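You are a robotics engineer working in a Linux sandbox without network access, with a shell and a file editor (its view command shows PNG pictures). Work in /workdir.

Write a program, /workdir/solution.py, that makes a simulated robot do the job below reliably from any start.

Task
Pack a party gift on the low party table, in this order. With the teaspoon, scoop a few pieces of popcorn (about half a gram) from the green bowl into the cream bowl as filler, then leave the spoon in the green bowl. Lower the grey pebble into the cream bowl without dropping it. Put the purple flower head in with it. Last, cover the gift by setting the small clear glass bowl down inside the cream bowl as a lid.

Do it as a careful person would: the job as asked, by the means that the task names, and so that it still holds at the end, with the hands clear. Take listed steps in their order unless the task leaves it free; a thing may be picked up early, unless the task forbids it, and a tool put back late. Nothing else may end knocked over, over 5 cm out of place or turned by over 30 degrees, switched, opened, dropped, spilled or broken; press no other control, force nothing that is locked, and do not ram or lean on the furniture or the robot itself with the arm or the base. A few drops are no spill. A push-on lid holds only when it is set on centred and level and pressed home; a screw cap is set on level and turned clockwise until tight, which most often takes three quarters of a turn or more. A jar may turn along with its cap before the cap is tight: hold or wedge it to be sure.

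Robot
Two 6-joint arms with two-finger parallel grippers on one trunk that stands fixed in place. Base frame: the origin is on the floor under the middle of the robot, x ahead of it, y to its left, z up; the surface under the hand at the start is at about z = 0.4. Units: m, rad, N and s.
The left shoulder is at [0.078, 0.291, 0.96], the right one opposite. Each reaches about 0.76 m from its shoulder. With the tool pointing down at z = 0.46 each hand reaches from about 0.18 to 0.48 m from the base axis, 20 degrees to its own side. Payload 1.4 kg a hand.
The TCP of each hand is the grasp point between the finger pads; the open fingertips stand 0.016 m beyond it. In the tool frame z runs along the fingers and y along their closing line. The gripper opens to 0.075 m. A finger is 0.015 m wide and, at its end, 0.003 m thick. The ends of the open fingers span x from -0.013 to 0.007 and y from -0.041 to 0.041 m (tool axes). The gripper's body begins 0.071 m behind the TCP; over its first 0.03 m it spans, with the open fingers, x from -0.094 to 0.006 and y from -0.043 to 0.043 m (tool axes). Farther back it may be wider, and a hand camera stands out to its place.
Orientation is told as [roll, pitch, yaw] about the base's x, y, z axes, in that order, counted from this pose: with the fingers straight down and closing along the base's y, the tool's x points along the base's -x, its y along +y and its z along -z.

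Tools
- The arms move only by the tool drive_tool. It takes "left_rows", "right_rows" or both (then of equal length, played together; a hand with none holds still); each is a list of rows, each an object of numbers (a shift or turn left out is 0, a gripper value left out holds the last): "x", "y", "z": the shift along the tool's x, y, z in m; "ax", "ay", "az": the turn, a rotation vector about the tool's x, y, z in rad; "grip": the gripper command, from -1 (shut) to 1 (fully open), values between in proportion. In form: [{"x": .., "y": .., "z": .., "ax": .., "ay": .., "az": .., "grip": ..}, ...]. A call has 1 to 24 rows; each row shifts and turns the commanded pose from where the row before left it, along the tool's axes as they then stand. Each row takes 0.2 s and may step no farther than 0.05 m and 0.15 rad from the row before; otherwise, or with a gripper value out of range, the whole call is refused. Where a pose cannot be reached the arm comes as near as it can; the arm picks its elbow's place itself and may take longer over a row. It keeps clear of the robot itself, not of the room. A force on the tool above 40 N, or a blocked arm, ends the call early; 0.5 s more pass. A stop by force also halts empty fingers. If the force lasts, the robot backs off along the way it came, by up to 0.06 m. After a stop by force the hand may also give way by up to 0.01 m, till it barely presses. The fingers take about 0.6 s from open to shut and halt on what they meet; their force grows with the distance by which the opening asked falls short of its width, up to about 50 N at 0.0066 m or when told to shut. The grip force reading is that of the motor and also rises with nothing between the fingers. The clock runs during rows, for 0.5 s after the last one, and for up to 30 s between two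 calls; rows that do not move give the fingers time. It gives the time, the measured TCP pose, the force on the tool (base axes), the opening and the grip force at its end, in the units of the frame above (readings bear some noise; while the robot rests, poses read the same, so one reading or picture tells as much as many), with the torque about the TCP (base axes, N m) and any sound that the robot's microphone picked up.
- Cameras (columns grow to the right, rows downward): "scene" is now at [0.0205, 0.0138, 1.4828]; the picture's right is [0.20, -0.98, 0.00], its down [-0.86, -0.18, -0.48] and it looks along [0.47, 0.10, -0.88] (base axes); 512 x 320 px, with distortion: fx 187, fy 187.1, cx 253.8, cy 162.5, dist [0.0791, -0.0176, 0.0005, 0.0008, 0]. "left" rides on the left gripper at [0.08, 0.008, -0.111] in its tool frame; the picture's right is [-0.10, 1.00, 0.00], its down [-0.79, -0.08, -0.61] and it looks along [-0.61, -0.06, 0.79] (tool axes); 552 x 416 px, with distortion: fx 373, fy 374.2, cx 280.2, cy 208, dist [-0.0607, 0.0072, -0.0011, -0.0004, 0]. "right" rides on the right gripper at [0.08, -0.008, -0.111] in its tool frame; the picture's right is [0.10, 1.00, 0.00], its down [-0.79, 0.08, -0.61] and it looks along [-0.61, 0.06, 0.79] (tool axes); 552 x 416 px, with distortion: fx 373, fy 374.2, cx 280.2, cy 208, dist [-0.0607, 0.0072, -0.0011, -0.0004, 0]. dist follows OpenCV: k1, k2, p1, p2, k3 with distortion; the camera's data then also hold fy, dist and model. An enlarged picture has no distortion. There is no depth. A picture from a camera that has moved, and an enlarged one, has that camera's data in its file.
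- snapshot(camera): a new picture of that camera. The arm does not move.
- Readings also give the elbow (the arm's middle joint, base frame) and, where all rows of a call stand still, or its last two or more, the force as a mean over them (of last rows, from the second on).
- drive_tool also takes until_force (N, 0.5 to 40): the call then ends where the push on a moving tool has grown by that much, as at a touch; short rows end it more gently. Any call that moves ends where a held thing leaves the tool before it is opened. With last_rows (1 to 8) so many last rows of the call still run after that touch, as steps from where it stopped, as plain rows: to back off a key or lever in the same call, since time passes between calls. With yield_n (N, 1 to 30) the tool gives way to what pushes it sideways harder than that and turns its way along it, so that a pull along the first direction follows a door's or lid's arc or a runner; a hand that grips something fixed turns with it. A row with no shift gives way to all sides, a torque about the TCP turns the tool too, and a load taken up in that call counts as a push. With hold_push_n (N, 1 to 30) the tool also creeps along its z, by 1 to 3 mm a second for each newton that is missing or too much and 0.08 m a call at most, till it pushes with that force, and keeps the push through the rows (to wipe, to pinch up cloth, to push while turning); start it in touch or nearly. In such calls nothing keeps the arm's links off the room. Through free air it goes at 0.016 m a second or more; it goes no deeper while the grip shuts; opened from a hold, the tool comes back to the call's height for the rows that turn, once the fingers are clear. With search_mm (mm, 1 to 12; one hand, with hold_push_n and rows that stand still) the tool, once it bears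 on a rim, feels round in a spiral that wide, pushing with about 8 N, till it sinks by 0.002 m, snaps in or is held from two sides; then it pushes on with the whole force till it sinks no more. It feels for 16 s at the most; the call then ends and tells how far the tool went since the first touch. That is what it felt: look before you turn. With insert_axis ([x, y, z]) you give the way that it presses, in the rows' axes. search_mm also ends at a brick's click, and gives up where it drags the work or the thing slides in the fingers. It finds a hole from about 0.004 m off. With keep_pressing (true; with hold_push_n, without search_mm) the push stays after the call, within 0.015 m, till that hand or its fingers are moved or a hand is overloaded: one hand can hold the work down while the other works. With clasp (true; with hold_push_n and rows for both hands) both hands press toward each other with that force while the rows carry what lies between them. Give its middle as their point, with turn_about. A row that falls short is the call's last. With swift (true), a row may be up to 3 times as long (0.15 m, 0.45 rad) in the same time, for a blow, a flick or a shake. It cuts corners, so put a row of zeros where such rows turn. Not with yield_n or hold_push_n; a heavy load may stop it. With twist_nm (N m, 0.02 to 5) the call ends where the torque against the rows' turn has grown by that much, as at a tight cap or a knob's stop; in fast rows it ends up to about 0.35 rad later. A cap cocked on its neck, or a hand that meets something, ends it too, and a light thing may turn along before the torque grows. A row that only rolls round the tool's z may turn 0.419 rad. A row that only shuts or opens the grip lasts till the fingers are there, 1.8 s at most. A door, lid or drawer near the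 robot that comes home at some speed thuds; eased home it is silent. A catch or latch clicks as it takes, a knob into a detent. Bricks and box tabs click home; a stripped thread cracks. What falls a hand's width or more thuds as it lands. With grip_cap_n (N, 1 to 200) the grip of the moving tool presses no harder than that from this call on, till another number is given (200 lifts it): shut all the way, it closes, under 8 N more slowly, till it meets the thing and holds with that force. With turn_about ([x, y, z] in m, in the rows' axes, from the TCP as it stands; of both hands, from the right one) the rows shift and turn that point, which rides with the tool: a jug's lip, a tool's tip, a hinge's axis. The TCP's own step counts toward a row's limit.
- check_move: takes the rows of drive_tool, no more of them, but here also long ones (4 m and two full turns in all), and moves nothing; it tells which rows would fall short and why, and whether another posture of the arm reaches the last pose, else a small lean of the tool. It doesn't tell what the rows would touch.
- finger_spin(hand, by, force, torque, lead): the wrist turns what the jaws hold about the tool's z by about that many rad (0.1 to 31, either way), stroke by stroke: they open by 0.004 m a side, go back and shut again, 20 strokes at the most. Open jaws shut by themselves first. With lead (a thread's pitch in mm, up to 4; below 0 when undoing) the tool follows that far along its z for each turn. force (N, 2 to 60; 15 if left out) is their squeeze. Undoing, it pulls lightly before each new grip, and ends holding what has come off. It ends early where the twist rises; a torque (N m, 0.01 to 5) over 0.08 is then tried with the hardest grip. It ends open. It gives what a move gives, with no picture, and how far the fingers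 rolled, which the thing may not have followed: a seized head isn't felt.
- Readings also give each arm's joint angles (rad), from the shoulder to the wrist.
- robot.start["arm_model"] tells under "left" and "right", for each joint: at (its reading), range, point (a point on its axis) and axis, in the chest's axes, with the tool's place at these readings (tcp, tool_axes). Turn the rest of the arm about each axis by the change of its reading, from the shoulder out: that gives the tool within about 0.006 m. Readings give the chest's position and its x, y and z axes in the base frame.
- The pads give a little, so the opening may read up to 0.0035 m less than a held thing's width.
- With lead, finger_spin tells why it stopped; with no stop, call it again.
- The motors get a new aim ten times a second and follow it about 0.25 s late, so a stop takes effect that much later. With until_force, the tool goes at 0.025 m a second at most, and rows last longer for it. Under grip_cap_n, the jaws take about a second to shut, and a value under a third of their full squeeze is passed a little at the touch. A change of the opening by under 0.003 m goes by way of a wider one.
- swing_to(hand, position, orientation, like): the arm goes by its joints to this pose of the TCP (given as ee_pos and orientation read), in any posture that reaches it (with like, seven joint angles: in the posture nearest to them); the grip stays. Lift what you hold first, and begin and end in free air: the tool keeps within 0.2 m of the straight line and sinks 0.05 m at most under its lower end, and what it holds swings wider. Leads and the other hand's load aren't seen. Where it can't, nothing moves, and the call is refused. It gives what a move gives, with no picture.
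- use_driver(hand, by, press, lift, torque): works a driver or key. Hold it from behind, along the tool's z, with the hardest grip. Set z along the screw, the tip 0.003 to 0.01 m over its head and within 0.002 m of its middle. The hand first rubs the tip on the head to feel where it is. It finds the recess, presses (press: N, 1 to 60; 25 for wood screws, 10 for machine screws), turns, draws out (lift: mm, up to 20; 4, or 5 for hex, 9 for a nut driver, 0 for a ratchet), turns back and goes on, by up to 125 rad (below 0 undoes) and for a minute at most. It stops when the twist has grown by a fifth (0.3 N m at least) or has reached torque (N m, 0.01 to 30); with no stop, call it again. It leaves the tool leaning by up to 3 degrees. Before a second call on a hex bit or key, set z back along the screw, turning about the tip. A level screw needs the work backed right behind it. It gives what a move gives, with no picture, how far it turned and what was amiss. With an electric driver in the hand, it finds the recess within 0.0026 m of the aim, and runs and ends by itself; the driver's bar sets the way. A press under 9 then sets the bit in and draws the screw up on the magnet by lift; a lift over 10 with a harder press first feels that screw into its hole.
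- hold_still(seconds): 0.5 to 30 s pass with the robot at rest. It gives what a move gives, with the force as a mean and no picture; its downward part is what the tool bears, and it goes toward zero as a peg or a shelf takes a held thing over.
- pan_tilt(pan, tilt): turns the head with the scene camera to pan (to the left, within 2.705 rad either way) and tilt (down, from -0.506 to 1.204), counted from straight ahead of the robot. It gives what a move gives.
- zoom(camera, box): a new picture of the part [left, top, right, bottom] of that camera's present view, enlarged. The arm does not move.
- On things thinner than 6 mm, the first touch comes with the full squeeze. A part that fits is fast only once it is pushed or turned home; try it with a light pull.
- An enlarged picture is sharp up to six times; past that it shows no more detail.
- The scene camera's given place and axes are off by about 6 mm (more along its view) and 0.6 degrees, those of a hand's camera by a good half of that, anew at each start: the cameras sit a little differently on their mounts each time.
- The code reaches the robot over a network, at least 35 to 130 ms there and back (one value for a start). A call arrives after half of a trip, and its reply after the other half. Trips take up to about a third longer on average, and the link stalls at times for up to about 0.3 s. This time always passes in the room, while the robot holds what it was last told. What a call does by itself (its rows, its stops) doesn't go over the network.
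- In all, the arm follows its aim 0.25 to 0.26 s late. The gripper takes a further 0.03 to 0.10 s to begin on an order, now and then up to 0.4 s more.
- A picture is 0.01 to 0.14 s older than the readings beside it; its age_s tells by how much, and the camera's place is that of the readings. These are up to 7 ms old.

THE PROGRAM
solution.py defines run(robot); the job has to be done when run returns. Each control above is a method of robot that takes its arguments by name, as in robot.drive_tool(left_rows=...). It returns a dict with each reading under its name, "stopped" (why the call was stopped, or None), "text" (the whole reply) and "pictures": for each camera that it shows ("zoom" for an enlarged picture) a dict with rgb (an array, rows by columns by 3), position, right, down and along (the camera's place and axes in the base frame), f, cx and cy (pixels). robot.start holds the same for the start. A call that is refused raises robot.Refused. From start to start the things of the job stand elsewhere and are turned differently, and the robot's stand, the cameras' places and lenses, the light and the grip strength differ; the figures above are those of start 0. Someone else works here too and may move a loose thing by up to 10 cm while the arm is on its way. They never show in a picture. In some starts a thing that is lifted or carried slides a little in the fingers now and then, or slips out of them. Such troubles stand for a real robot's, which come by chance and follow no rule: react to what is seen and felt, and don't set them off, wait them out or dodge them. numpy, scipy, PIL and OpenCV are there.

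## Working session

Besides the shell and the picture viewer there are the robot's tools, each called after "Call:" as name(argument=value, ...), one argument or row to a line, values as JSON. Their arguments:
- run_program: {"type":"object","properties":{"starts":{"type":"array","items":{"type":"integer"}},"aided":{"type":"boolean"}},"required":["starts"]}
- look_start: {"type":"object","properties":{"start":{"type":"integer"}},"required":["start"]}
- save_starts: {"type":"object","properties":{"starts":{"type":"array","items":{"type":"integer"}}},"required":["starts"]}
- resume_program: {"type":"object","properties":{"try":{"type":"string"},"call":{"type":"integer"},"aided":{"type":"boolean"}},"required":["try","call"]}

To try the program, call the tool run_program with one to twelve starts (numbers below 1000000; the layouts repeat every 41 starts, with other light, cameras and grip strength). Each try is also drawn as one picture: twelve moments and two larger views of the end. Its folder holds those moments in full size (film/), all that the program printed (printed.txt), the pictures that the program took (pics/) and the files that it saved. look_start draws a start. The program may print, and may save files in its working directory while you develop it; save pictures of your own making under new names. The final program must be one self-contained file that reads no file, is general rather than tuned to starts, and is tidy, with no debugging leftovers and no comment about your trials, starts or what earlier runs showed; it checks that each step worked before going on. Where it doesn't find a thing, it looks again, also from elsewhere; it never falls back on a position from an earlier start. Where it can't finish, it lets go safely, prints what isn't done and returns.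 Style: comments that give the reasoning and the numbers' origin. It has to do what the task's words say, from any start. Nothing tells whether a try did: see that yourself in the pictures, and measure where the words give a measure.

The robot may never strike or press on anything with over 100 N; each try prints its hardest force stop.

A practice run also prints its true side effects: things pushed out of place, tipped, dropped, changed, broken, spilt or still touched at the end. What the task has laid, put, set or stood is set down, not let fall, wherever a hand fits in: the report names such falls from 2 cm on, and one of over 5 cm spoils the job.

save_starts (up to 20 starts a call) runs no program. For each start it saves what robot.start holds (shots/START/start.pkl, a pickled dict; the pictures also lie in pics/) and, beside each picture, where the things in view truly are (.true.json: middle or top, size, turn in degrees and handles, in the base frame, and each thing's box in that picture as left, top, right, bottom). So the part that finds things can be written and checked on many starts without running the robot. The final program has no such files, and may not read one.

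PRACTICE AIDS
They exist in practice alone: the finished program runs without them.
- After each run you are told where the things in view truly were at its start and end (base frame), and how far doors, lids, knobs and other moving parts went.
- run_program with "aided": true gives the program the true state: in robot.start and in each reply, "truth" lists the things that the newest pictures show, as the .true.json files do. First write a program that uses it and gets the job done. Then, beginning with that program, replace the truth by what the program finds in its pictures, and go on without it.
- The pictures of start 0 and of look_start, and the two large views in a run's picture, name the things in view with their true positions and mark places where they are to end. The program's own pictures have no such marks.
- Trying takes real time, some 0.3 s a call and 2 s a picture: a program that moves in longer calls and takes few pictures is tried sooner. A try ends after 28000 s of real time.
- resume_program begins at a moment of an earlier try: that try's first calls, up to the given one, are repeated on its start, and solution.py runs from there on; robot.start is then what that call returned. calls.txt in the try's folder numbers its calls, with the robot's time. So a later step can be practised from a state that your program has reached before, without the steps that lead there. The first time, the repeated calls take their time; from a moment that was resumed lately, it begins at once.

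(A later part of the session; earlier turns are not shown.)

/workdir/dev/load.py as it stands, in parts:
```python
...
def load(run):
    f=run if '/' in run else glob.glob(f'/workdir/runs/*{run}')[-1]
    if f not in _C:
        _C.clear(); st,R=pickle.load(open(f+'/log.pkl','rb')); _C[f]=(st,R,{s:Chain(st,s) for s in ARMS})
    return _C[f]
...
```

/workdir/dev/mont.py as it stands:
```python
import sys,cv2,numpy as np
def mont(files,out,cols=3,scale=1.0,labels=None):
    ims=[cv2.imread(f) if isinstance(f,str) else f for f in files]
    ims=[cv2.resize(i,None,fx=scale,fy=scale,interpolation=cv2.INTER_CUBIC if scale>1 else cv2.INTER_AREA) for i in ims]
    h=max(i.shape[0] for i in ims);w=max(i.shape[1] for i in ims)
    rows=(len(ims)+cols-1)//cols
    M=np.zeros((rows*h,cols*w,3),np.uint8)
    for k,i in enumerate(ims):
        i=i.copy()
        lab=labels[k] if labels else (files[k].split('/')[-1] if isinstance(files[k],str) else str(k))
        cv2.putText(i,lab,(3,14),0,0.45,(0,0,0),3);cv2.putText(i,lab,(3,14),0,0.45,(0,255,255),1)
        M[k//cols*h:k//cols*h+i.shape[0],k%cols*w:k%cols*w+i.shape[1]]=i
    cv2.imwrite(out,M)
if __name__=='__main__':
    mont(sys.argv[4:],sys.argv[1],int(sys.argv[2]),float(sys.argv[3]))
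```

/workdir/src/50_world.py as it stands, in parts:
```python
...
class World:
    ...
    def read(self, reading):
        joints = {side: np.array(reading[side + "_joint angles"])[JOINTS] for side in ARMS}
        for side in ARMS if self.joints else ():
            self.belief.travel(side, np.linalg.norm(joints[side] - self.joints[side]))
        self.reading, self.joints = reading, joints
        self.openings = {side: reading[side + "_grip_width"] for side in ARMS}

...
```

```bash
cd /workdir && for s in 2 8; do grep -E "TRUTH|TOUCH|grip|scoop |pour |REJ|ODD|lean|learn spoon|Trace|Error" runs/009_start$s/log.txt | grep -v "PIC" | cut -c1-215 | head -34; done
cat > dev/sheet.py <<'E'
# sheet.py run tagregex cols scale [cam]
exec(open('/workdir/dev/load.py').read())
import re
ims=[];lab=[]
for run in sys.argv[1].split(','):
    st,R,ch=load(run)
    for i,r in enumerate(R):
        if re.fullmatch(sys.argv[2],r['tag']) and (len(sys.argv)<6 or r['cam'] in sys.argv[5]): ims.append(r['pic']['rgb'][...,::-1].copy()); lab.append(f"{run.split('start')[1]}:{i} {r['tag']}")
mont(ims[:48],'/tmp/m.png',int(sys.argv[3]),float(sys.argv[4]),lab)
E
python3 dev/sheet.py 009_start2 'scooping|load|over cream|poured|count' 5 0.58 scene
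```

```text
   5.0   learn flower REJ shown 1.00 share 1.00 d [-0.  0.  0.] [ 0. -0. -0.] -> [537.  320.6 400. ] -0
   5.0   learn spoon ok shown 1.00 share 0.94 d [ 2.7 -1.   0.3] [-0.1 -0.  -0. ] -> [ 490.7 -260.9  400. ] -5
  28.4   learn spoon ok shown 0.83 share 0.99 d [-3.3 -7.3 -1. ] [-0.3  0.1 -0.3] -> [ 478.  -272.8  400. ] -5
  28.4 lean 29.999999999999996
  30.0 r grip 30 cap 200 -> 30.3 0.2
  32.5   learn spoon ok shown 0.76 share 0.95 d [-2.6 -0.5 -1. ] [-0.1  0.  -0.3] -> [ 477.1 -272.3  400. ] -5
  43.1 TOUCH -3.6715613109610246
  44.1 r grip 0 cap 200 -> 5.8 57.7
  47.5 TRUTH {'centre': [0.486, -0.275, 0.494], 'yaw': -5.0, 'tilt': 2, 'foot_top_z': [0.486, 0.502]} believed [ 473.3 -272.5  492.3] yaw -5 tilt 1 green [ 459.2 -135.   399.9] [ 472. -137.  400.]
  47.5 scoop 292 0.042173047639603056
  52.7 TRUTH {'centre': [0.476, -0.192, 0.53], 'yaw': 91.0, 'tilt': 47, 'foot_top_z': [0.473, 0.586]} believed [ 463.5 -192.   528.6] yaw 91 tilt 48 green [ 458.7 -134.9  399.9] [ 472. -137.  400.]
  57.2 TRUTH {'centre': [0.474, -0.191, 0.463], 'yaw': 92.0, 'tilt': 48, 'foot_top_z': [0.407, 0.52]} believed [ 461.3 -189.1  461.9] yaw 93 tilt 48 green [ 458.7 -134.9  399.9] [ 472. -137.  400.]
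  58.6 TRUTH {'centre': [0.473, -0.179, 0.458], 'yaw': 93.0, 'tilt': 44, 'foot_top_z': [0.404, 0.511]} believed [ 460.7 -176.9  456.5] yaw 93 tilt 44 green [ 458.7 -134.9  399.9] [ 472. -137.  400.]
  59.9 TRUTH {'centre': [0.472, -0.168, 0.452], 'yaw': 93.0, 'tilt': 38, 'foot_top_z': [0.403, 0.501]} believed [ 460.  -167.1  451.1] yaw 92 tilt 39 green [ 458.7 -134.9  399.9] [ 472. -137.  400.]
  61.1 TRUTH {'centre': [0.469, -0.161, 0.45], 'yaw': 93.0, 'tilt': 32, 'foot_top_z': [0.407, 0.494]} believed [ 457.6 -159.9  449.2] yaw 93 tilt 33 green [ 458.7 -134.9  399.9] [ 472. -137.  400.]
  62.4 TRUTH {'centre': [0.469, -0.154, 0.452], 'yaw': 93.0, 'tilt': 25, 'foot_top_z': [0.416, 0.489]} believed [ 457.5 -153.9  451.1] yaw 93 tilt 25 green [ 458.7 -134.9  399.9] [ 472. -137.  400.]
  63.7 TRUTH {'centre': [0.468, -0.151, 0.456], 'yaw': 93.0, 'tilt': 18, 'foot_top_z': [0.427, 0.485]} believed [ 456.6 -150.1  453.9] yaw 93 tilt 18 green [ 458.7 -134.9  399.9] [ 472. -137.  400.]
  64.9 TRUTH {'centre': [0.467, -0.147, 0.462], 'yaw': 93.0, 'tilt': 13, 'foot_top_z': [0.44, 0.485]} believed [ 456.1 -147.7  459.8] yaw 92 tilt 13 green [ 458.7 -134.9  399.9] [ 472. -137.  400.]
  66.2 TRUTH {'centre': [0.469, -0.146, 0.469], 'yaw': 93.0, 'tilt': 7, 'foot_top_z': [0.454, 0.485]} believed [ 458.3 -146.2  467.4] yaw 92 tilt 7 green [ 458.7 -134.9  399.9] [ 472. -137.  400.]
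  67.6 TRUTH {'centre': [0.47, -0.151, 0.478], 'yaw': 92.0, 'tilt': 3, 'foot_top_z': [0.468, 0.488]} believed [ 458.9 -152.2  474.5] yaw 92 tilt 1 green [ 458.7 -134.9  399.9] [ 472. -137.  400.]
  69.0 TRUTH {'centre': [0.472, -0.164, 0.483], 'yaw': 92.0, 'tilt': 7, 'foot_top_z': [0.467, 0.499]} believed [ 459.7 -165.9  478.9] yaw 92 tilt 6 green [ 458.7 -134.9  399.9] [ 472. -137.  400.]
  69.0 TRUTH {'centre': [0.472, -0.164, 0.483], 'yaw': 92.0, 'tilt': 7, 'foot_top_z': [0.467, 0.499]} believed [ 459.7 -165.9  478.9] yaw 92 tilt 6 green [ 458.7 -134.9  399.9] [ 472. -137.  400.]
  69.0 pour 3088 0.4950934149601134
  76.5 ODD drive_tool None {'right hand out of reach, approached as far as the arm can': "row 15 (row 15: the arm would meet the robot's body; short by 0.002 m and 0.07 rad)"}
  76.5 TRUTH {'centre': [0.433, -0.003, 0.469], 'yaw': 63.0, 'tilt': 52, 'foot_top_z': [0.426, 0.511]} believed [414.4   1.2 469.9] yaw 62 tilt 54 green [ 457.7 -135.8  399.9] [ 472. -137.  400.]
  82.3 scoop 292 0.042173047639603056
  84.9 TRUTH {'centre': [0.473, -0.188, 0.524], 'yaw': 93.0, 'tilt': 47, 'foot_top_z': [0.468, 0.581]} believed [ 458.9 -188.9  522.9] yaw 93 tilt 48 green [ 457.8 -135.7  399.9] [ 472. -137.  400.]
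  99.0 TRUTH {'centre': [0.474, -0.163, 0.485], 'yaw': 93.0, 'tilt': 7, 'foot_top_z': [0.469, 0.5]} believed [ 460.5 -166.   479.2] yaw 92 tilt 6 green [ 457.8 -135.7  399.9] [ 472. -137.  400.]
  99.0 pour 3088 0.4950934149601134
 106.5 ODD drive_tool None {'right hand out of reach, approached as far as the arm can': "row 15 (row 15: the arm would meet the robot's body; short by 0.002 m and 0.07 rad)"}
 106.5 TRUTH {'centre': [0.432, -0.002, 0.469], 'yaw': 63.0, 'tilt': 52, 'foot_top_z': [0.427, 0.511]} believed [414.3   1.6 470.9] yaw 62 tilt 54 green [ 457.3 -136.3  399.9] [ 472. -137.  400.]
 112.2 scoop 292 0.042173047639603056
 115.0 TRUTH {'centre': [0.475, -0.189, 0.525], 'yaw': 92.0, 'tilt': 47, 'foot_top_z': [0.469, 0.581]} believed [ 460.6 -189.2  523.9] yaw 92 tilt 48 green [ 457.3 -136.2  399.9] [ 472. -137.  400.]
 128.3 TRUTH {'centre': [0.472, -0.162, 0.483], 'yaw': 93.0, 'tilt': 7, 'foot_top_z': [0.467, 0.499]} believed [ 458.5 -165.7  478.3] yaw 92 tilt 6 green [ 457.3 -136.2  399.9] [ 472. -137.  400.]
   5.3   learn glass bowl REJ shown 1.00 share 0.91 d [-0.  0.  0.] [-0.  0.  0.] -> [478.8 185.6 400. ] -0
   5.3   learn spoon ok shown 1.00 share 0.96 d [ 0.4 -3.7  0.8] [-0.1  0.1  0.6] -> [ 506.2 -331.7  400. ] 51
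  28.6   learn spoon ok shown 1.00 share 0.96 d [-5.9 -2.7  1. ] [-0.4  0.2  0.4] -> [ 511.3 -331.1  400. ] 51
  28.6 lean 29.999999999999996
  30.3 r grip 30 cap 200 -> 30.0 0.2
  32.9   learn spoon ok shown 0.72 share 1.00 d [-4.8 -2.1 -1.9] [-0.3 -0.  -0. ] -> [ 509.9 -332.3  399.9] 51
  42.0 TOUCH -2.6011400866073897
  42.9 r grip 0 cap 200 -> 6.0 53.6
  46.3 TRUTH {'centre': [0.506, -0.333, 0.495], 'yaw': 50.0, 'tilt': 1, 'foot_top_z': [0.487, 0.502]} believed [ 512.8 -332.5  493.5] yaw 51 tilt 0 green [ 438.  -154.7  400. ] [ 433. -155.  400.]
  46.3 scoop 262 0.007266462599716472
  49.0 TRUTH {'centre': [0.414, -0.21, 0.525], 'yaw': 70.0, 'tilt': 48, 'foot_top_z': [0.469, 0.582]} believed [ 417.2 -210.   525.3] yaw 71 tilt 48 green [ 437.2 -154.8  400.1] [ 433. -155.  400.]
  58.9 TRUTH {'centre': [0.418, -0.206, 0.462], 'yaw': 70.0, 'tilt': 48, 'foot_top_z': [0.406, 0.519]} believed [ 422.  -204.1  462.1] yaw 71 tilt 48 green [ 437.2 -154.8  400.1] [ 433. -155.  400.]
  60.4 TRUTH {'centre': [0.419, -0.197, 0.456], 'yaw': 70.0, 'tilt': 44, 'foot_top_z': [0.402, 0.51]} believed [ 423.3 -194.2  456.4] yaw 71 tilt 44 green [ 437.2 -154.8  400.1] [ 433. -155.  400.]
  61.6 TRUTH {'centre': [0.422, -0.185, 0.452], 'yaw': 70.0, 'tilt': 38, 'foot_top_z': [0.403, 0.501]} believed [ 426.5 -184.1  451.5] yaw 71 tilt 38 green [ 437.2 -154.8  400.1] [ 433. -155.  400.]
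  62.9 TRUTH {'centre': [0.423, -0.178, 0.45], 'yaw': 71.0, 'tilt': 32, 'foot_top_z': [0.407, 0.494]} believed [ 428.3 -177.6  449.9] yaw 71 tilt 32 green [ 437.2 -154.8  400.1] [ 433. -155.  400.]
  64.1 TRUTH {'centre': [0.425, -0.173, 0.452], 'yaw': 71.0, 'tilt': 25, 'foot_top_z': [0.416, 0.489]} believed [ 430.4 -172.1  452. ] yaw 71 tilt 25 green [ 437.2 -154.8  400.1] [ 433. -155.  400.]
  65.4 TRUTH {'centre': [0.428, -0.169, 0.457], 'yaw': 71.0, 'tilt': 19, 'foot_top_z': [0.427, 0.486]} believed [ 432.5 -168.3  455.8] yaw 71 tilt 19 green [ 437.2 -154.8  400.1] [ 433. -155.  400.]
  66.6 TRUTH {'centre': [0.428, -0.166, 0.462], 'yaw': 71.0, 'tilt': 13, 'foot_top_z': [0.44, 0.485]} believed [ 433.5 -165.5  461.7] yaw 71 tilt 12 green [ 437.2 -154.8  400.1] [ 433. -155.  400.]
  67.8 TRUTH {'centre': [0.428, -0.164, 0.469], 'yaw': 71.0, 'tilt': 7, 'foot_top_z': [0.454, 0.485]} believed [ 432.2 -164.4  467.7] yaw 71 tilt 6 green [ 437.2 -154.8  400.1] [ 433. -155.  400.]
  69.3 TRUTH {'centre': [0.427, -0.169, 0.477], 'yaw': 71.0, 'tilt': 2, 'foot_top_z': [0.468, 0.486]} believed [ 430.8 -169.1  475.1] yaw 71 tilt 2 green [ 437.2 -154.8  400.1] [ 433. -155.  400.]
  70.7 TRUTH {'centre': [0.425, -0.182, 0.481], 'yaw': 71.0, 'tilt': 7, 'foot_top_z': [0.466, 0.496]} believed [ 428.5 -183.7  478.8] yaw 71 tilt 6 green [ 437.2 -154.8  400.1] [ 433. -155.  400.]
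  70.7 TRUTH {'centre': [0.425, -0.182, 0.481], 'yaw': 71.0, 'tilt': 7, 'foot_top_z': [0.466, 0.496]} believed [ 428.5 -183.7  478.8] yaw 71 tilt 6 green [ 437.2 -154.8  400.1] [ 433. -155.  400.]
  70.7 pour 4560 0.5347197551196597
  79.5 TRUTH {'centre': [0.45, 0.005, 0.479], 'yaw': 101.0, 'tilt': 76, 'foot_top_z': [0.41, 0.547]} believed [452.4  11.3 480.8] yaw 101 tilt 75 green [ 438.2 -153.8  400. ] [ 433. -155.  400.]
  86.0 scoop 262 0.007266462599716472
  88.5 TRUTH {'centre': [0.416, -0.205, 0.524], 'yaw': 70.0, 'tilt': 48, 'foot_top_z': [0.467, 0.581]} believed [ 421.3 -203.6  523.5] yaw 71 tilt 48 green [ 438.1 -153.7  400. ] [ 433. -155.  400.]
 100.9 TRUTH {'centre': [0.424, -0.182, 0.48], 'yaw': 71.0, 'tilt': 6, 'foot_top_z': [0.465, 0.495]} believed [ 430.  -183.6  477.7] yaw 71 tilt 7 green [ 438.1 -153.7  400. ] [ 433. -155.  400.]
 100.9 pour 4560 0.5347197551196597
 109.6 TRUTH {'centre': [0.451, 0.005, 0.48], 'yaw': 101.0, 'tilt': 76, 'foot_top_z': [0.411, 0.548]} believed [453.   12.2 482. ] yaw 101 tilt 75 green [ 438.1 -153.6  400. ] [ 433. -155.  400.]
 116.0 scoop 262 0.007266462599716472
 118.4 TRUTH {'centre': [0.415, -0.209, 0.524], 'yaw': 70.0, 'tilt': 48, 'foot_top_z': [0.467, 0.58]} believed [ 419.9 -207.6  522.9] yaw 71 tilt 48 green [ 438.1 -153.5  400. ] [ 433. -155.  400.]
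 130.4 TRUTH {'centre': [0.424, -0.181, 0.482], 'yaw': 71.0, 'tilt': 6, 'foot_top_z': [0.468, 0.496]} believed [ 428.8 -182.2  479.2] yaw 71 tilt 6 green [ 438.1 -153.5  400. ] [ 433. -155.  400.]
 130.4 pour 4560 0.5347197551196597
 139.0 TRUTH {'centre': [0.453, 0.006, 0.478], 'yaw': 101.0, 'tilt': 75, 'foot_top_z': [0.41, 0.547]} believed [455.1  12.  479.8] yaw 101 tilt 75 green [ 437.9 -153.6  400.1] [ 433. -155.  400.]
```

View /tmp/m.png

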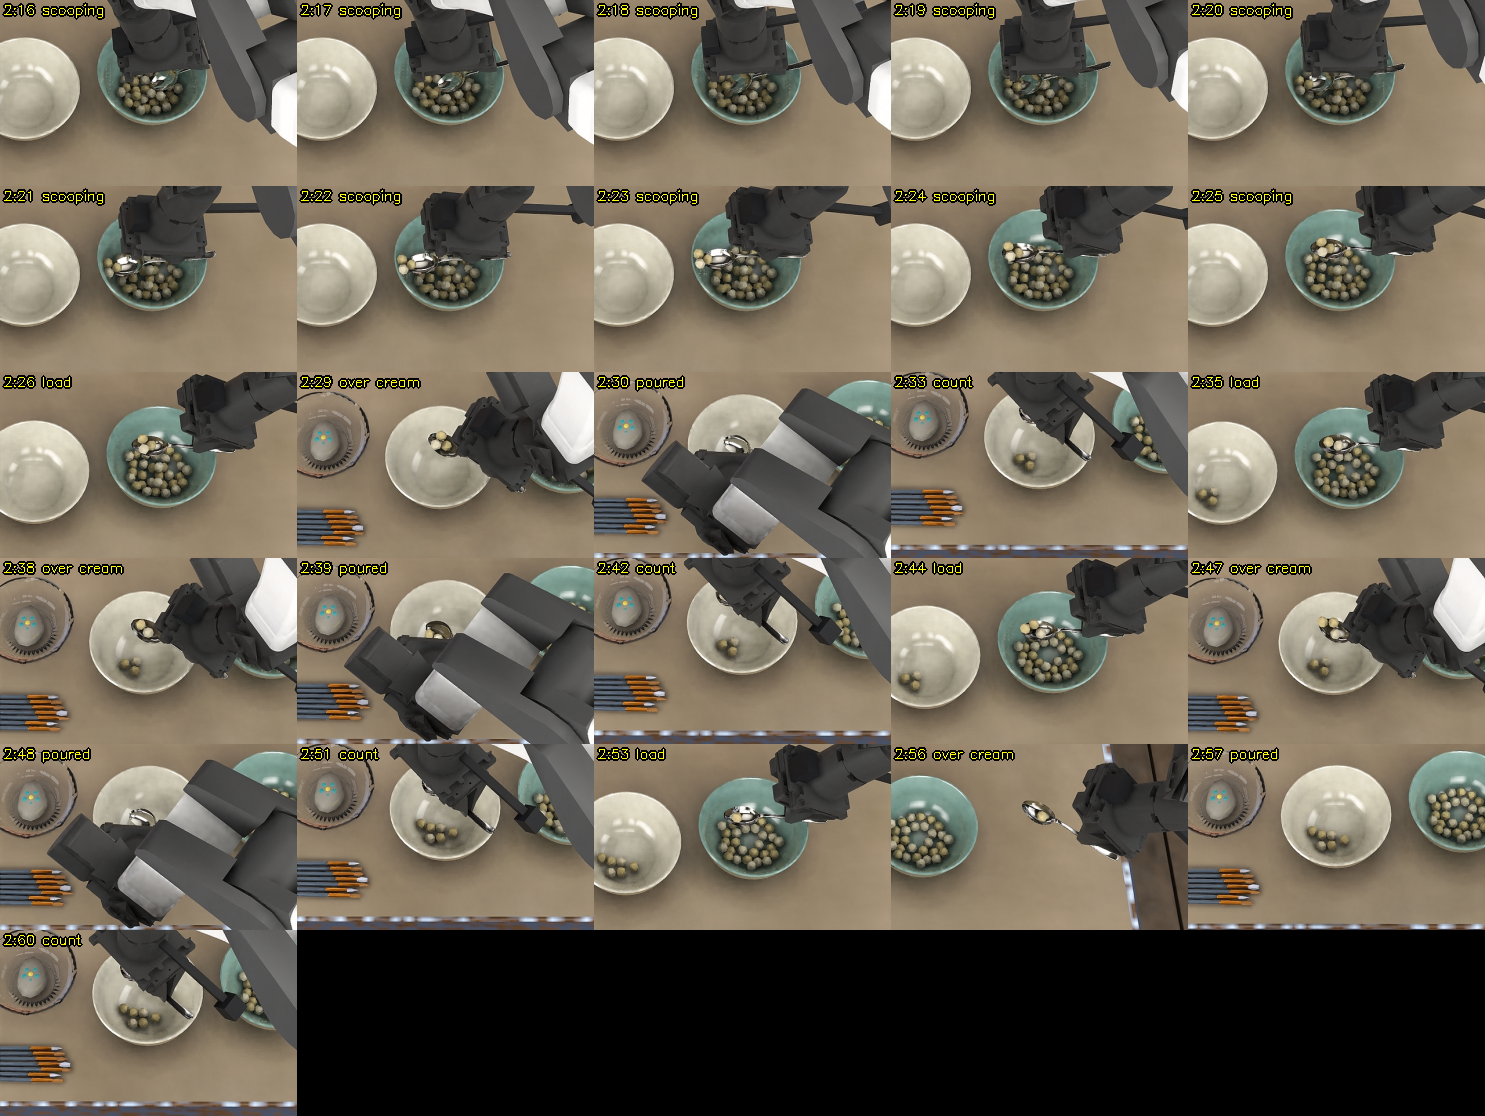

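```bash
cd /workdir && ls src dev runs && wc -l src/* && cat src/10_geometry.py src/15_shapes.py src/20_belief.py
```

```text
dev:
ba.py
ba2.py
base0.py
base1.py
build.sh
common.py
debug.py
evl.py
exp1.py
exp2.py
exp3.py
exp4.py
exp5.py
kin.py
layouts.pkl
load.py
mont.py
pnp0.py
sheet.py
tab.py
tab2.py

runs:
002_start1
004_start0
005_start0
005_start2
005_start5
006_start13
007_start0
007_start7
008_start1
008_start11
008_start13
008_start15
008_start22
008_start29
008_start3
008_start8
009_start2
009_start8

src:
10_geometry.py
15_shapes.py
20_belief.py
30_vision.py
32_fingers.py
35_looks.py
40_motion.py
50_world.py
60_planning.py
65_search.py
70_spoon.py
  164 src/10_geometry.py
   99 src/15_shapes.py
   90 src/20_belief.py
  280 src/30_vision.py
   14 src/32_fingers.py
  141 src/35_looks.py
  151 src/40_motion.py
  143 src/50_world.py
   66 src/60_planning.py
   67 src/65_search.py
  100 src/70_spoon.py
 1315 total
import cv2
import numpy as np
from scipy.ndimage import map_coordinates
from scipy.spatial import ConvexHull
from scipy.spatial.transform import Rotation

MM = 0.001
DEG = np.pi / 180
TABLE = 0.400  # height of the table top; the fingertips feel for it where it matters


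class Trouble(Exception):
    """A step cannot be done or did not work."""


# --------------------------------------------------------------------------- poses
# A pose is a 4 x 4 matrix. The helpers take arrays of numbers and then give
# arrays of poses, so that a planner can weigh thousands of them at once.

X, Y, Z = 0, 1, 2
DOWN = np.diag([-1.0, 1.0, -1.0, 1.0])  # the tool's axes at roll = pitch = yaw = 0


def shift(x=0.0, y=0.0, z=0.0):
    x, y, z = np.broadcast_arrays(x, y, z)
    pose = np.tile(np.eye(4), x.shape + (1, 1))
    pose[..., :3, 3] = np.stack([x, y, z], -1)
    return pose


def turn(axis, angle):
    pose = np.tile(np.eye(4), np.shape(angle) + (1, 1))
    i, j = (axis + 1) % 3, (axis + 2) % 3
    pose[..., i, i] = pose[..., j, j] = np.cos(angle)
    pose[..., j, i] = np.sin(angle)
    pose[..., i, j] = -np.sin(angle)
    return pose


def aimed(azimuth, lean, spin=0.0):
    """The tool's axes with the fingers leaning from straight down toward azimuth, then rolled.

    Without spin the fingers close on a level line, and the camera trails behind.
    """
    return turn(Z, azimuth) @ turn(Y, -np.asarray(lean)) @ turn(Z, spin) @ DOWN


def nudge(six):
    """The pose made of a shift (first three numbers) and a rotation vector (last three)."""
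    pose = np.eye(4)
    pose[:3, :3] = cv2.Rodrigues(np.array(six[3:], float))[0]
    pose[:3, 3] = six[:3]
    return pose


def six_of(pose):
    return np.r_[pose[:3, 3], Rotation.from_matrix(pose[:3, :3]).as_rotvec()]


def apply(pose, points):
    return points @ np.swapaxes(pose[..., :3, :3], -1, -2) + pose[..., None, :3, 3]


def place_of(pose):
    return pose[..., :3, 3]


def bearing(vector):
    return np.arctan2(vector[..., 1], vector[..., 0])


def wrap(angle):
    return (angle + np.pi) % (2 * np.pi) - np.pi


def apart(a, b):
    """Distance as seen from above."""
    return np.linalg.norm(np.asarray(a)[..., :2] - np.asarray(b)[..., :2], axis=-1)


def grid(*axes):
    """Every combination of the values given, as one flat array for each of them."""
    return [a.ravel() for a in np.meshgrid(*axes, indexing="ij")]


def between(a, b, step, swing):
    """Poses on the straight way from a to b, at most step and swing apart, without a."""
    whole = six_of(np.linalg.inv(a) @ b)
    count = max(np.linalg.norm(whole[:3]) / step, np.linalg.norm(whole[3:]) / swing, 1)
    count = int(np.ceil(count - 1e-6))
    return np.array([a @ nudge(whole * k / count) for k in range(1, count + 1)])


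def ring(radius, height, count=48):
    angle = np.linspace(0, 2 * np.pi, count, endpoint=False)
    return np.c_[radius * np.cos(angle), radius * np.sin(angle), np.full(count, height)]


# --------------------------------------------------------------------------- kinematics

JOINTS = [0, 1, 3, 4, 5, 6]  # the readings hold seven angles, of which the third is idle


class Chain:
    """An arm: a turn about z, three about y, and a wrist that turns about x and z.

    The arm model is brought to the posture in which the upper arm is level and
    the fingers point down. There all axes lie along the base's, which gives the
    inverse in closed form.
    """

    SQUARE = np.array([0, 90, 90, 0, 90, 0]) * DEG

    def __init__(self, start, side):
        model = start["arm_model"][side]
        chest = np.eye(4)
        chest[:3, :3], chest[:3, 3] = np.transpose(start["chest axes"]), start["chest position"]
        self.low, self.high = np.array(model["range"])[JOINTS].T
        moved, points, axes = chest, [], []
        for joint, square in zip(JOINTS, self.SQUARE):
            point, axis = np.array(model["point"][joint]), np.array(model["axis"][joint])
            points.append(apply(moved, point[None])[0])
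            axes.append(moved[:3, :3] @ axis)
            spin = nudge(np.r_[0, 0, 0, axis * (square - model["at"][joint])])
            moved = moved @ shift(*point) @ spin @ shift(*-point)
        self.sign = np.round(axes).sum(1)
        self.base, self.shoulder, self.elbow, self.wrist = points[:4]
        self.cross = np.array([points[5][X], self.base[Y], points[4][Z]])  # last two axes meet
        self.tool = shift(*apply(moved, np.array([model["tcp"]]))[0] - self.cross) @ DOWN

    def links(self, joints):
        """Poses at the shoulder, the elbow, the wrist and the tool."""
        a = np.moveaxis((joints - self.SQUARE) * self.sign, -1, 0)
        shoulder = shift(*self.base) @ turn(Z, a[0]) @ shift(*self.shoulder - self.base)
        elbow = shoulder @ turn(Y, a[1]) @ shift(*self.elbow - self.shoulder)
        wrist = elbow @ turn(Y, a[2]) @ shift(*self.wrist - self.elbow)
        cross = wrist @ turn(Y, a[3]) @ shift(*self.cross - self.wrist)
        return shoulder, elbow, wrist, cross @ turn(X, a[4]) @ turn(Z, a[5]) @ self.tool

    def forward(self, joints):
        return self.links(joints)[-1]

    def inverse(self, pose):
        """Joint angles with the elbow up; not a number where the arm is too short."""
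        cross = pose @ np.linalg.inv(self.tool)
        azimuth = bearing(place_of(cross) - self.base)
        flat = shift(*self.base) @ turn(Z, -azimuth) @ shift(*-self.base) @ cross
        pitch = np.arctan2(flat[..., X, Z], flat[..., Z, Z])
        swing = np.arcsin(np.clip(-flat[..., Y, Z], -1, 1))
        roll = np.arctan2(flat[..., Y, X], flat[..., Y, Y])

        def plane(v):  # in the arm's plane, a turn about y adds to this number's angle
            return v[..., X] - 1j * v[..., Z]

        upper, fore = plane(self.elbow - self.shoulder), plane(self.wrist - self.elbow)
        span = plane(place_of(flat) - self.shoulder)
        span = span - plane(self.cross - self.wrist) * np.exp(1j * pitch)
        cosine = (abs(span) ** 2 - abs(upper) ** 2 - abs(fore) ** 2) / (2 * abs(upper * fore))
        bend = np.arccos(np.where(abs(cosine) < 1, cosine, np.nan)) - np.angle(fore / upper)
        lift = np.arctan2(span.imag, span.real) - np.angle(upper + fore * np.exp(1j * bend))
        angles = np.stack([azimuth, lift, bend, pitch - lift - bend, swing, roll], -1)
        return self.SQUARE + angles * self.sign


# --------------------------------------------------------------------------- shapes
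# Measured in close-up pictures. A thing's frame has its origin under its middle,
# on what it stands on; x runs along it.

# Outer radius against height, from the foot to the rim. The walls are 3-4 mm thick.
BOWL_WALL = MM * np.array([(28, 1), (46.4, 10), (54.6, 20), (59, 30), (64.6, 40), (69.2, 50),
                           (72.2, 57), (70, 59.5)])
BOWL_LIP = MM * np.array([(72.2, 57), (71.6, 58.7), (70, 59.5)])
GLASS_WALL = MM * np.array([(28, 0), (43, 9), (53, 21), (59, 32), (62, 39)])
BOWL_FLOOR, BOWL_RIM = 4.5 * MM, 61 * MM
GLASS_FLOOR, GLASS_RIM = 4.5 * MM, 40 * MM

# Stations along the spoon from its tip to the handle's end: x, half width, height.
SPOON_LINE = MM * np.array([
    (70, 0.5, 7.5), (68, 4.5, 7.6), (64, 8.3, 7.9), (57, 11.8, 8.4), (47, 13.9, 9),
    (37, 12.8, 9.8), (30, 9, 10.8), (26, 4.8, 11.6), (23, 2.4, 12.2), (17, 2.1, 13),
    (0, 2.6, 10.8), (-20, 3.3, 6.5), (-43, 4.1, 2.6), (-58, 4.2, 1.3), (-66, 4, 1.8),
    (-70, 1.5, 2.3)])
SPOON_CUP = np.array([47, 0, 2]) * MM  # the deepest place of its bowl
PEBBLE_SIZE = np.array([63, 41, 23]) * MM
# The dots painted on the pebble: the yellow one, then the large teal ones anticlockwise.
DAISY = MM * np.array([(0, 0, 21.8), (-2.5, -8.5, 20.9), (7.1, -5.6, 20.3), (6.5, 5.6, 20.8),
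                       (-2.7, 8.3, 21.2)])
FLOWER_SIZE = np.array([48, 48, 12]) * MM
PETAL_TIPS = np.array([23, 7]) * MM  # their mean radius and height


def ellipsoid(size):
    levels = np.linspace(-80, 80, 9) * DEG
    return np.concatenate([ring(np.cos(a), 1 + np.sin(a), 32) for a in levels]) * size / 2


def box(xs, ys, zs):
    return np.transpose(grid(xs, ys, zs)) * MM


def hand_parts(side, opening):
    """Corners of the hand's convex parts in the tool frame: two fingers, rack, motor, camera.

    The sizes are the stated ones, widened to what the pictures show of the fingers' roots.
    """
    tip, root = box([-7, 6], [0, 3], [16]), box([-94, 7], [0, 30], [-66])
    finger = np.stack([tip, root], 1).reshape(8, 3) + [0, opening / 2, 0]
    sideways = 8 if side == "left" else -8
    return [finger, finger * [1, -1, 1],
            box([-94, 7], [-45, 45], [-66, -90]),
            box([-78, -10], [-32, 32], [-90, -200]),
            box([73, 104], [sideways - 13, sideways + 13], [-106, -138])]


FINGERTIP = np.array([4.7, 2.1, 15]) * MM  # what the camera sees as a tip, from the finger's face


def skin(corners, spacing):
    """Points over the surface of a six-sided part, given its corners in grid order."""
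    corners = corners.reshape(2, 2, 2, 3)
    counts = [int(np.linalg.norm(np.diff(corners, axis=k), axis=-1).max() / spacing) + 2
              for k in range(3)]
    shares = np.transpose(grid(*[np.linspace(0, 1, count) for count in counts]))
    shares = shares[np.any(shares % 1 == 0, axis=1)]
    u, v, w = (np.c_[1 - share, share] for share in shares.T)
    return np.einsum("ni,nj,nk,ijkc->nc", u, v, w, corners)


def hand_skin(side, opening):
    """Points all over the hand, closest on the fingers and the camera, which come near things."""
    spacings = MM * np.array([7, 7, 12, 20, 7])
    return np.concatenate([skin(*part) for part in zip(hand_parts(side, opening), spacings)])


def spoon_skin():
    """Points along the spoon's edges and its underside, which lies 2-8 mm below them."""
    xs = np.arange(-70, 71, 3) * MM
    widths, heights = (np.interp(xs, SPOON_LINE[::-1, X], SPOON_LINE[::-1, k]) for k in (Y, Z))
    keel = heights - np.interp(xs, MM * np.array([23, 35, 47, 60, 70]), MM * np.array([2, 8, 9, 6, 1]))
    return np.r_[np.c_[xs, widths, heights], np.c_[xs, -widths, heights], np.c_[xs, 0 * xs, keel]]


class Vessel:
    """Distances to a round bowl, looked up in a table of its cross-section (1 mm cells)."""

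    def __init__(self, wall, floor):
        outer = np.r_[[[0, 0]], wall]
        inner = np.c_[wall[:, 0] - 4 * MM, np.maximum(wall[:, 1] + 1 * MM, floor)]
        solid = np.zeros((200, 200), np.uint8)
        cv2.fillPoly(solid, [np.int32(np.r_[outer, inner[::-1], [[0, floor]]] / MM + 0.5)], 1)
        self.table = MM * (cv2.distanceTransform(1 - solid, cv2.DIST_L2, 5)
                           - cv2.distanceTransform(solid, cv2.DIST_L2, 5))

    def distance(self, points, foot):
        cells = [np.clip(length / MM + 0.5, 0, 199).astype(int)
                 for length in (points[..., Z] - foot[Z], apart(points, foot))]
        return self.table[cells[0], cells[1]]


VESSELS = {"green bowl": Vessel(BOWL_WALL, BOWL_FLOOR), "cream bowl": Vessel(BOWL_WALL, BOWL_FLOOR),
           "glass bowl": Vessel(GLASS_WALL, GLASS_FLOOR)}


# --------------------------------------------------------------------------- belief

ARMS = ("left", "right")
THINGS = ("green bowl", "cream bowl", "glass bowl", "pebble", "flower", "spoon")

# Standard deviations of a thing's shift and turn along its own axes.
ON_TABLE = np.array([30 * MM, 30 * MM, 0.4 * MM, 0.2 * DEG, 0.2 * DEG, 20 * DEG])
IN_BOWL = np.array([30 * MM, 30 * MM, 1.5 * MM, 4 * DEG, 4 * DEG, 20 * DEG])
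ANYHOW = np.array([30 * MM, 30 * MM, 15 * MM, 20 * DEG, 20 * DEG, 20 * DEG])


def jacobian(function, at, which):
    value = function(at)
    steps = np.eye(len(at))[which] * 1e-5
    return value, np.transpose([function(at + step) - value for step in steps]) / 1e-5


class Belief:
    """A Kalman filter over all that the readings and the first guesses get wrong.

    Every entry has six numbers. An arm has its joints' zero errors, and a part
    that changes with the posture ("give"). A camera has the error of its mount,
    a thing the offset from the pose at which it was first put down here.
    """

    def __init__(self, chains):
        spreads = {"scene camera": [6 * MM, 6 * MM, 10 * MM] + [0.6 * DEG] * 3}
        for side in ARMS:
            spreads[side] = [1.2 * DEG] * 3 + [2 * DEG] * 3  # adds up to the stated 2-6 degrees
            spreads[side + " give"] = [0.25 * DEG] * 6
            spreads[side + " camera"] = [3.5 * MM, 3.5 * MM, 6 * MM] + [0.35 * DEG] * 3
        spreads.update({name: ON_TABLE for name in THINGS})
        self.slot = {name: np.arange(6) + 6 * k for k, name in enumerate(spreads)}
        self.spreads = {name: np.array(spread) for name, spread in spreads.items()}
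        self.mean = np.zeros(6 * len(spreads))
        self.cov = np.diag(np.concatenate(list(spreads.values())) ** 2)
        self.chains = chains
        self.anchor = {}  # a thing's pose, in the base frame or in its holder's tool frame
        self.holder = {}

    def entry(self, name, state=None):
        return (self.mean if state is None else state)[self.slot[name]]

    def joint_error(self, side, state=None):
        return self.entry(side, state) + self.entry(side + " give", state)

    def tool(self, side, joints, state=None):
        return self.chains[side].forward(joints[side] + self.joint_error(side, state))

    def thing(self, name, joints, state=None):
        pose = self.anchor[name] @ nudge(self.entry(name, state))
        return self.tool(self.holder[name], joints, state) @ pose if self.holder[name] else pose

    def put(self, name, pose, spread, holder=None):
        """Start afresh with a thing: it is at about this pose."""
        slot = self.slot[name]
        self.anchor[name], self.holder[name] = pose, holder
        self.mean[slot] = self.cov[slot] = self.cov[:, slot] = 0
        self.cov[slot, slot] = np.square(spread)

    def travel(self, side, distance):
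        """The joints have turned this far (rad); a radian makes the give all but new."""
        slot, kept = self.slot[side + " give"], np.exp(-distance)
        self.mean[slot] *= kept
        self.cov[slot] *= kept
        self.cov[:, slot] *= kept
        self.cov[slot, slot] += (1 - kept**2) * self.spreads[side + " give"] ** 2

    def update(self, misfit, names, limit=np.inf):
        """Take in a measurement, unless it is too unlikely (chi-square over limit).

        misfit gives, for a state, the measurement's errors in standard deviations;
        names are the entries that it depends on.
        """
        which = np.concatenate([self.slot[name] for name in dict.fromkeys(names)])
        prior, state = self.cov[np.ix_(which, which)], self.mean
        for _ in range(3):
            errors, slope = jacobian(misfit, state, which)
            weight = slope.T @ slope
            soften = np.linalg.inv(np.eye(len(which)) + weight @ prior)
            pull = soften @ slope.T @ (slope @ (state - self.mean)[which] - errors)
            state = self.mean + self.cov[:, which] @ pull
        if pull @ prior @ pull + np.sum(misfit(state) ** 2) > limit:
            return False
        self.mean = state
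        self.cov = self.cov - self.cov[:, which] @ soften @ weight @ self.cov[which]
        self.cov = (self.cov + self.cov.T) / 2
        return True
```

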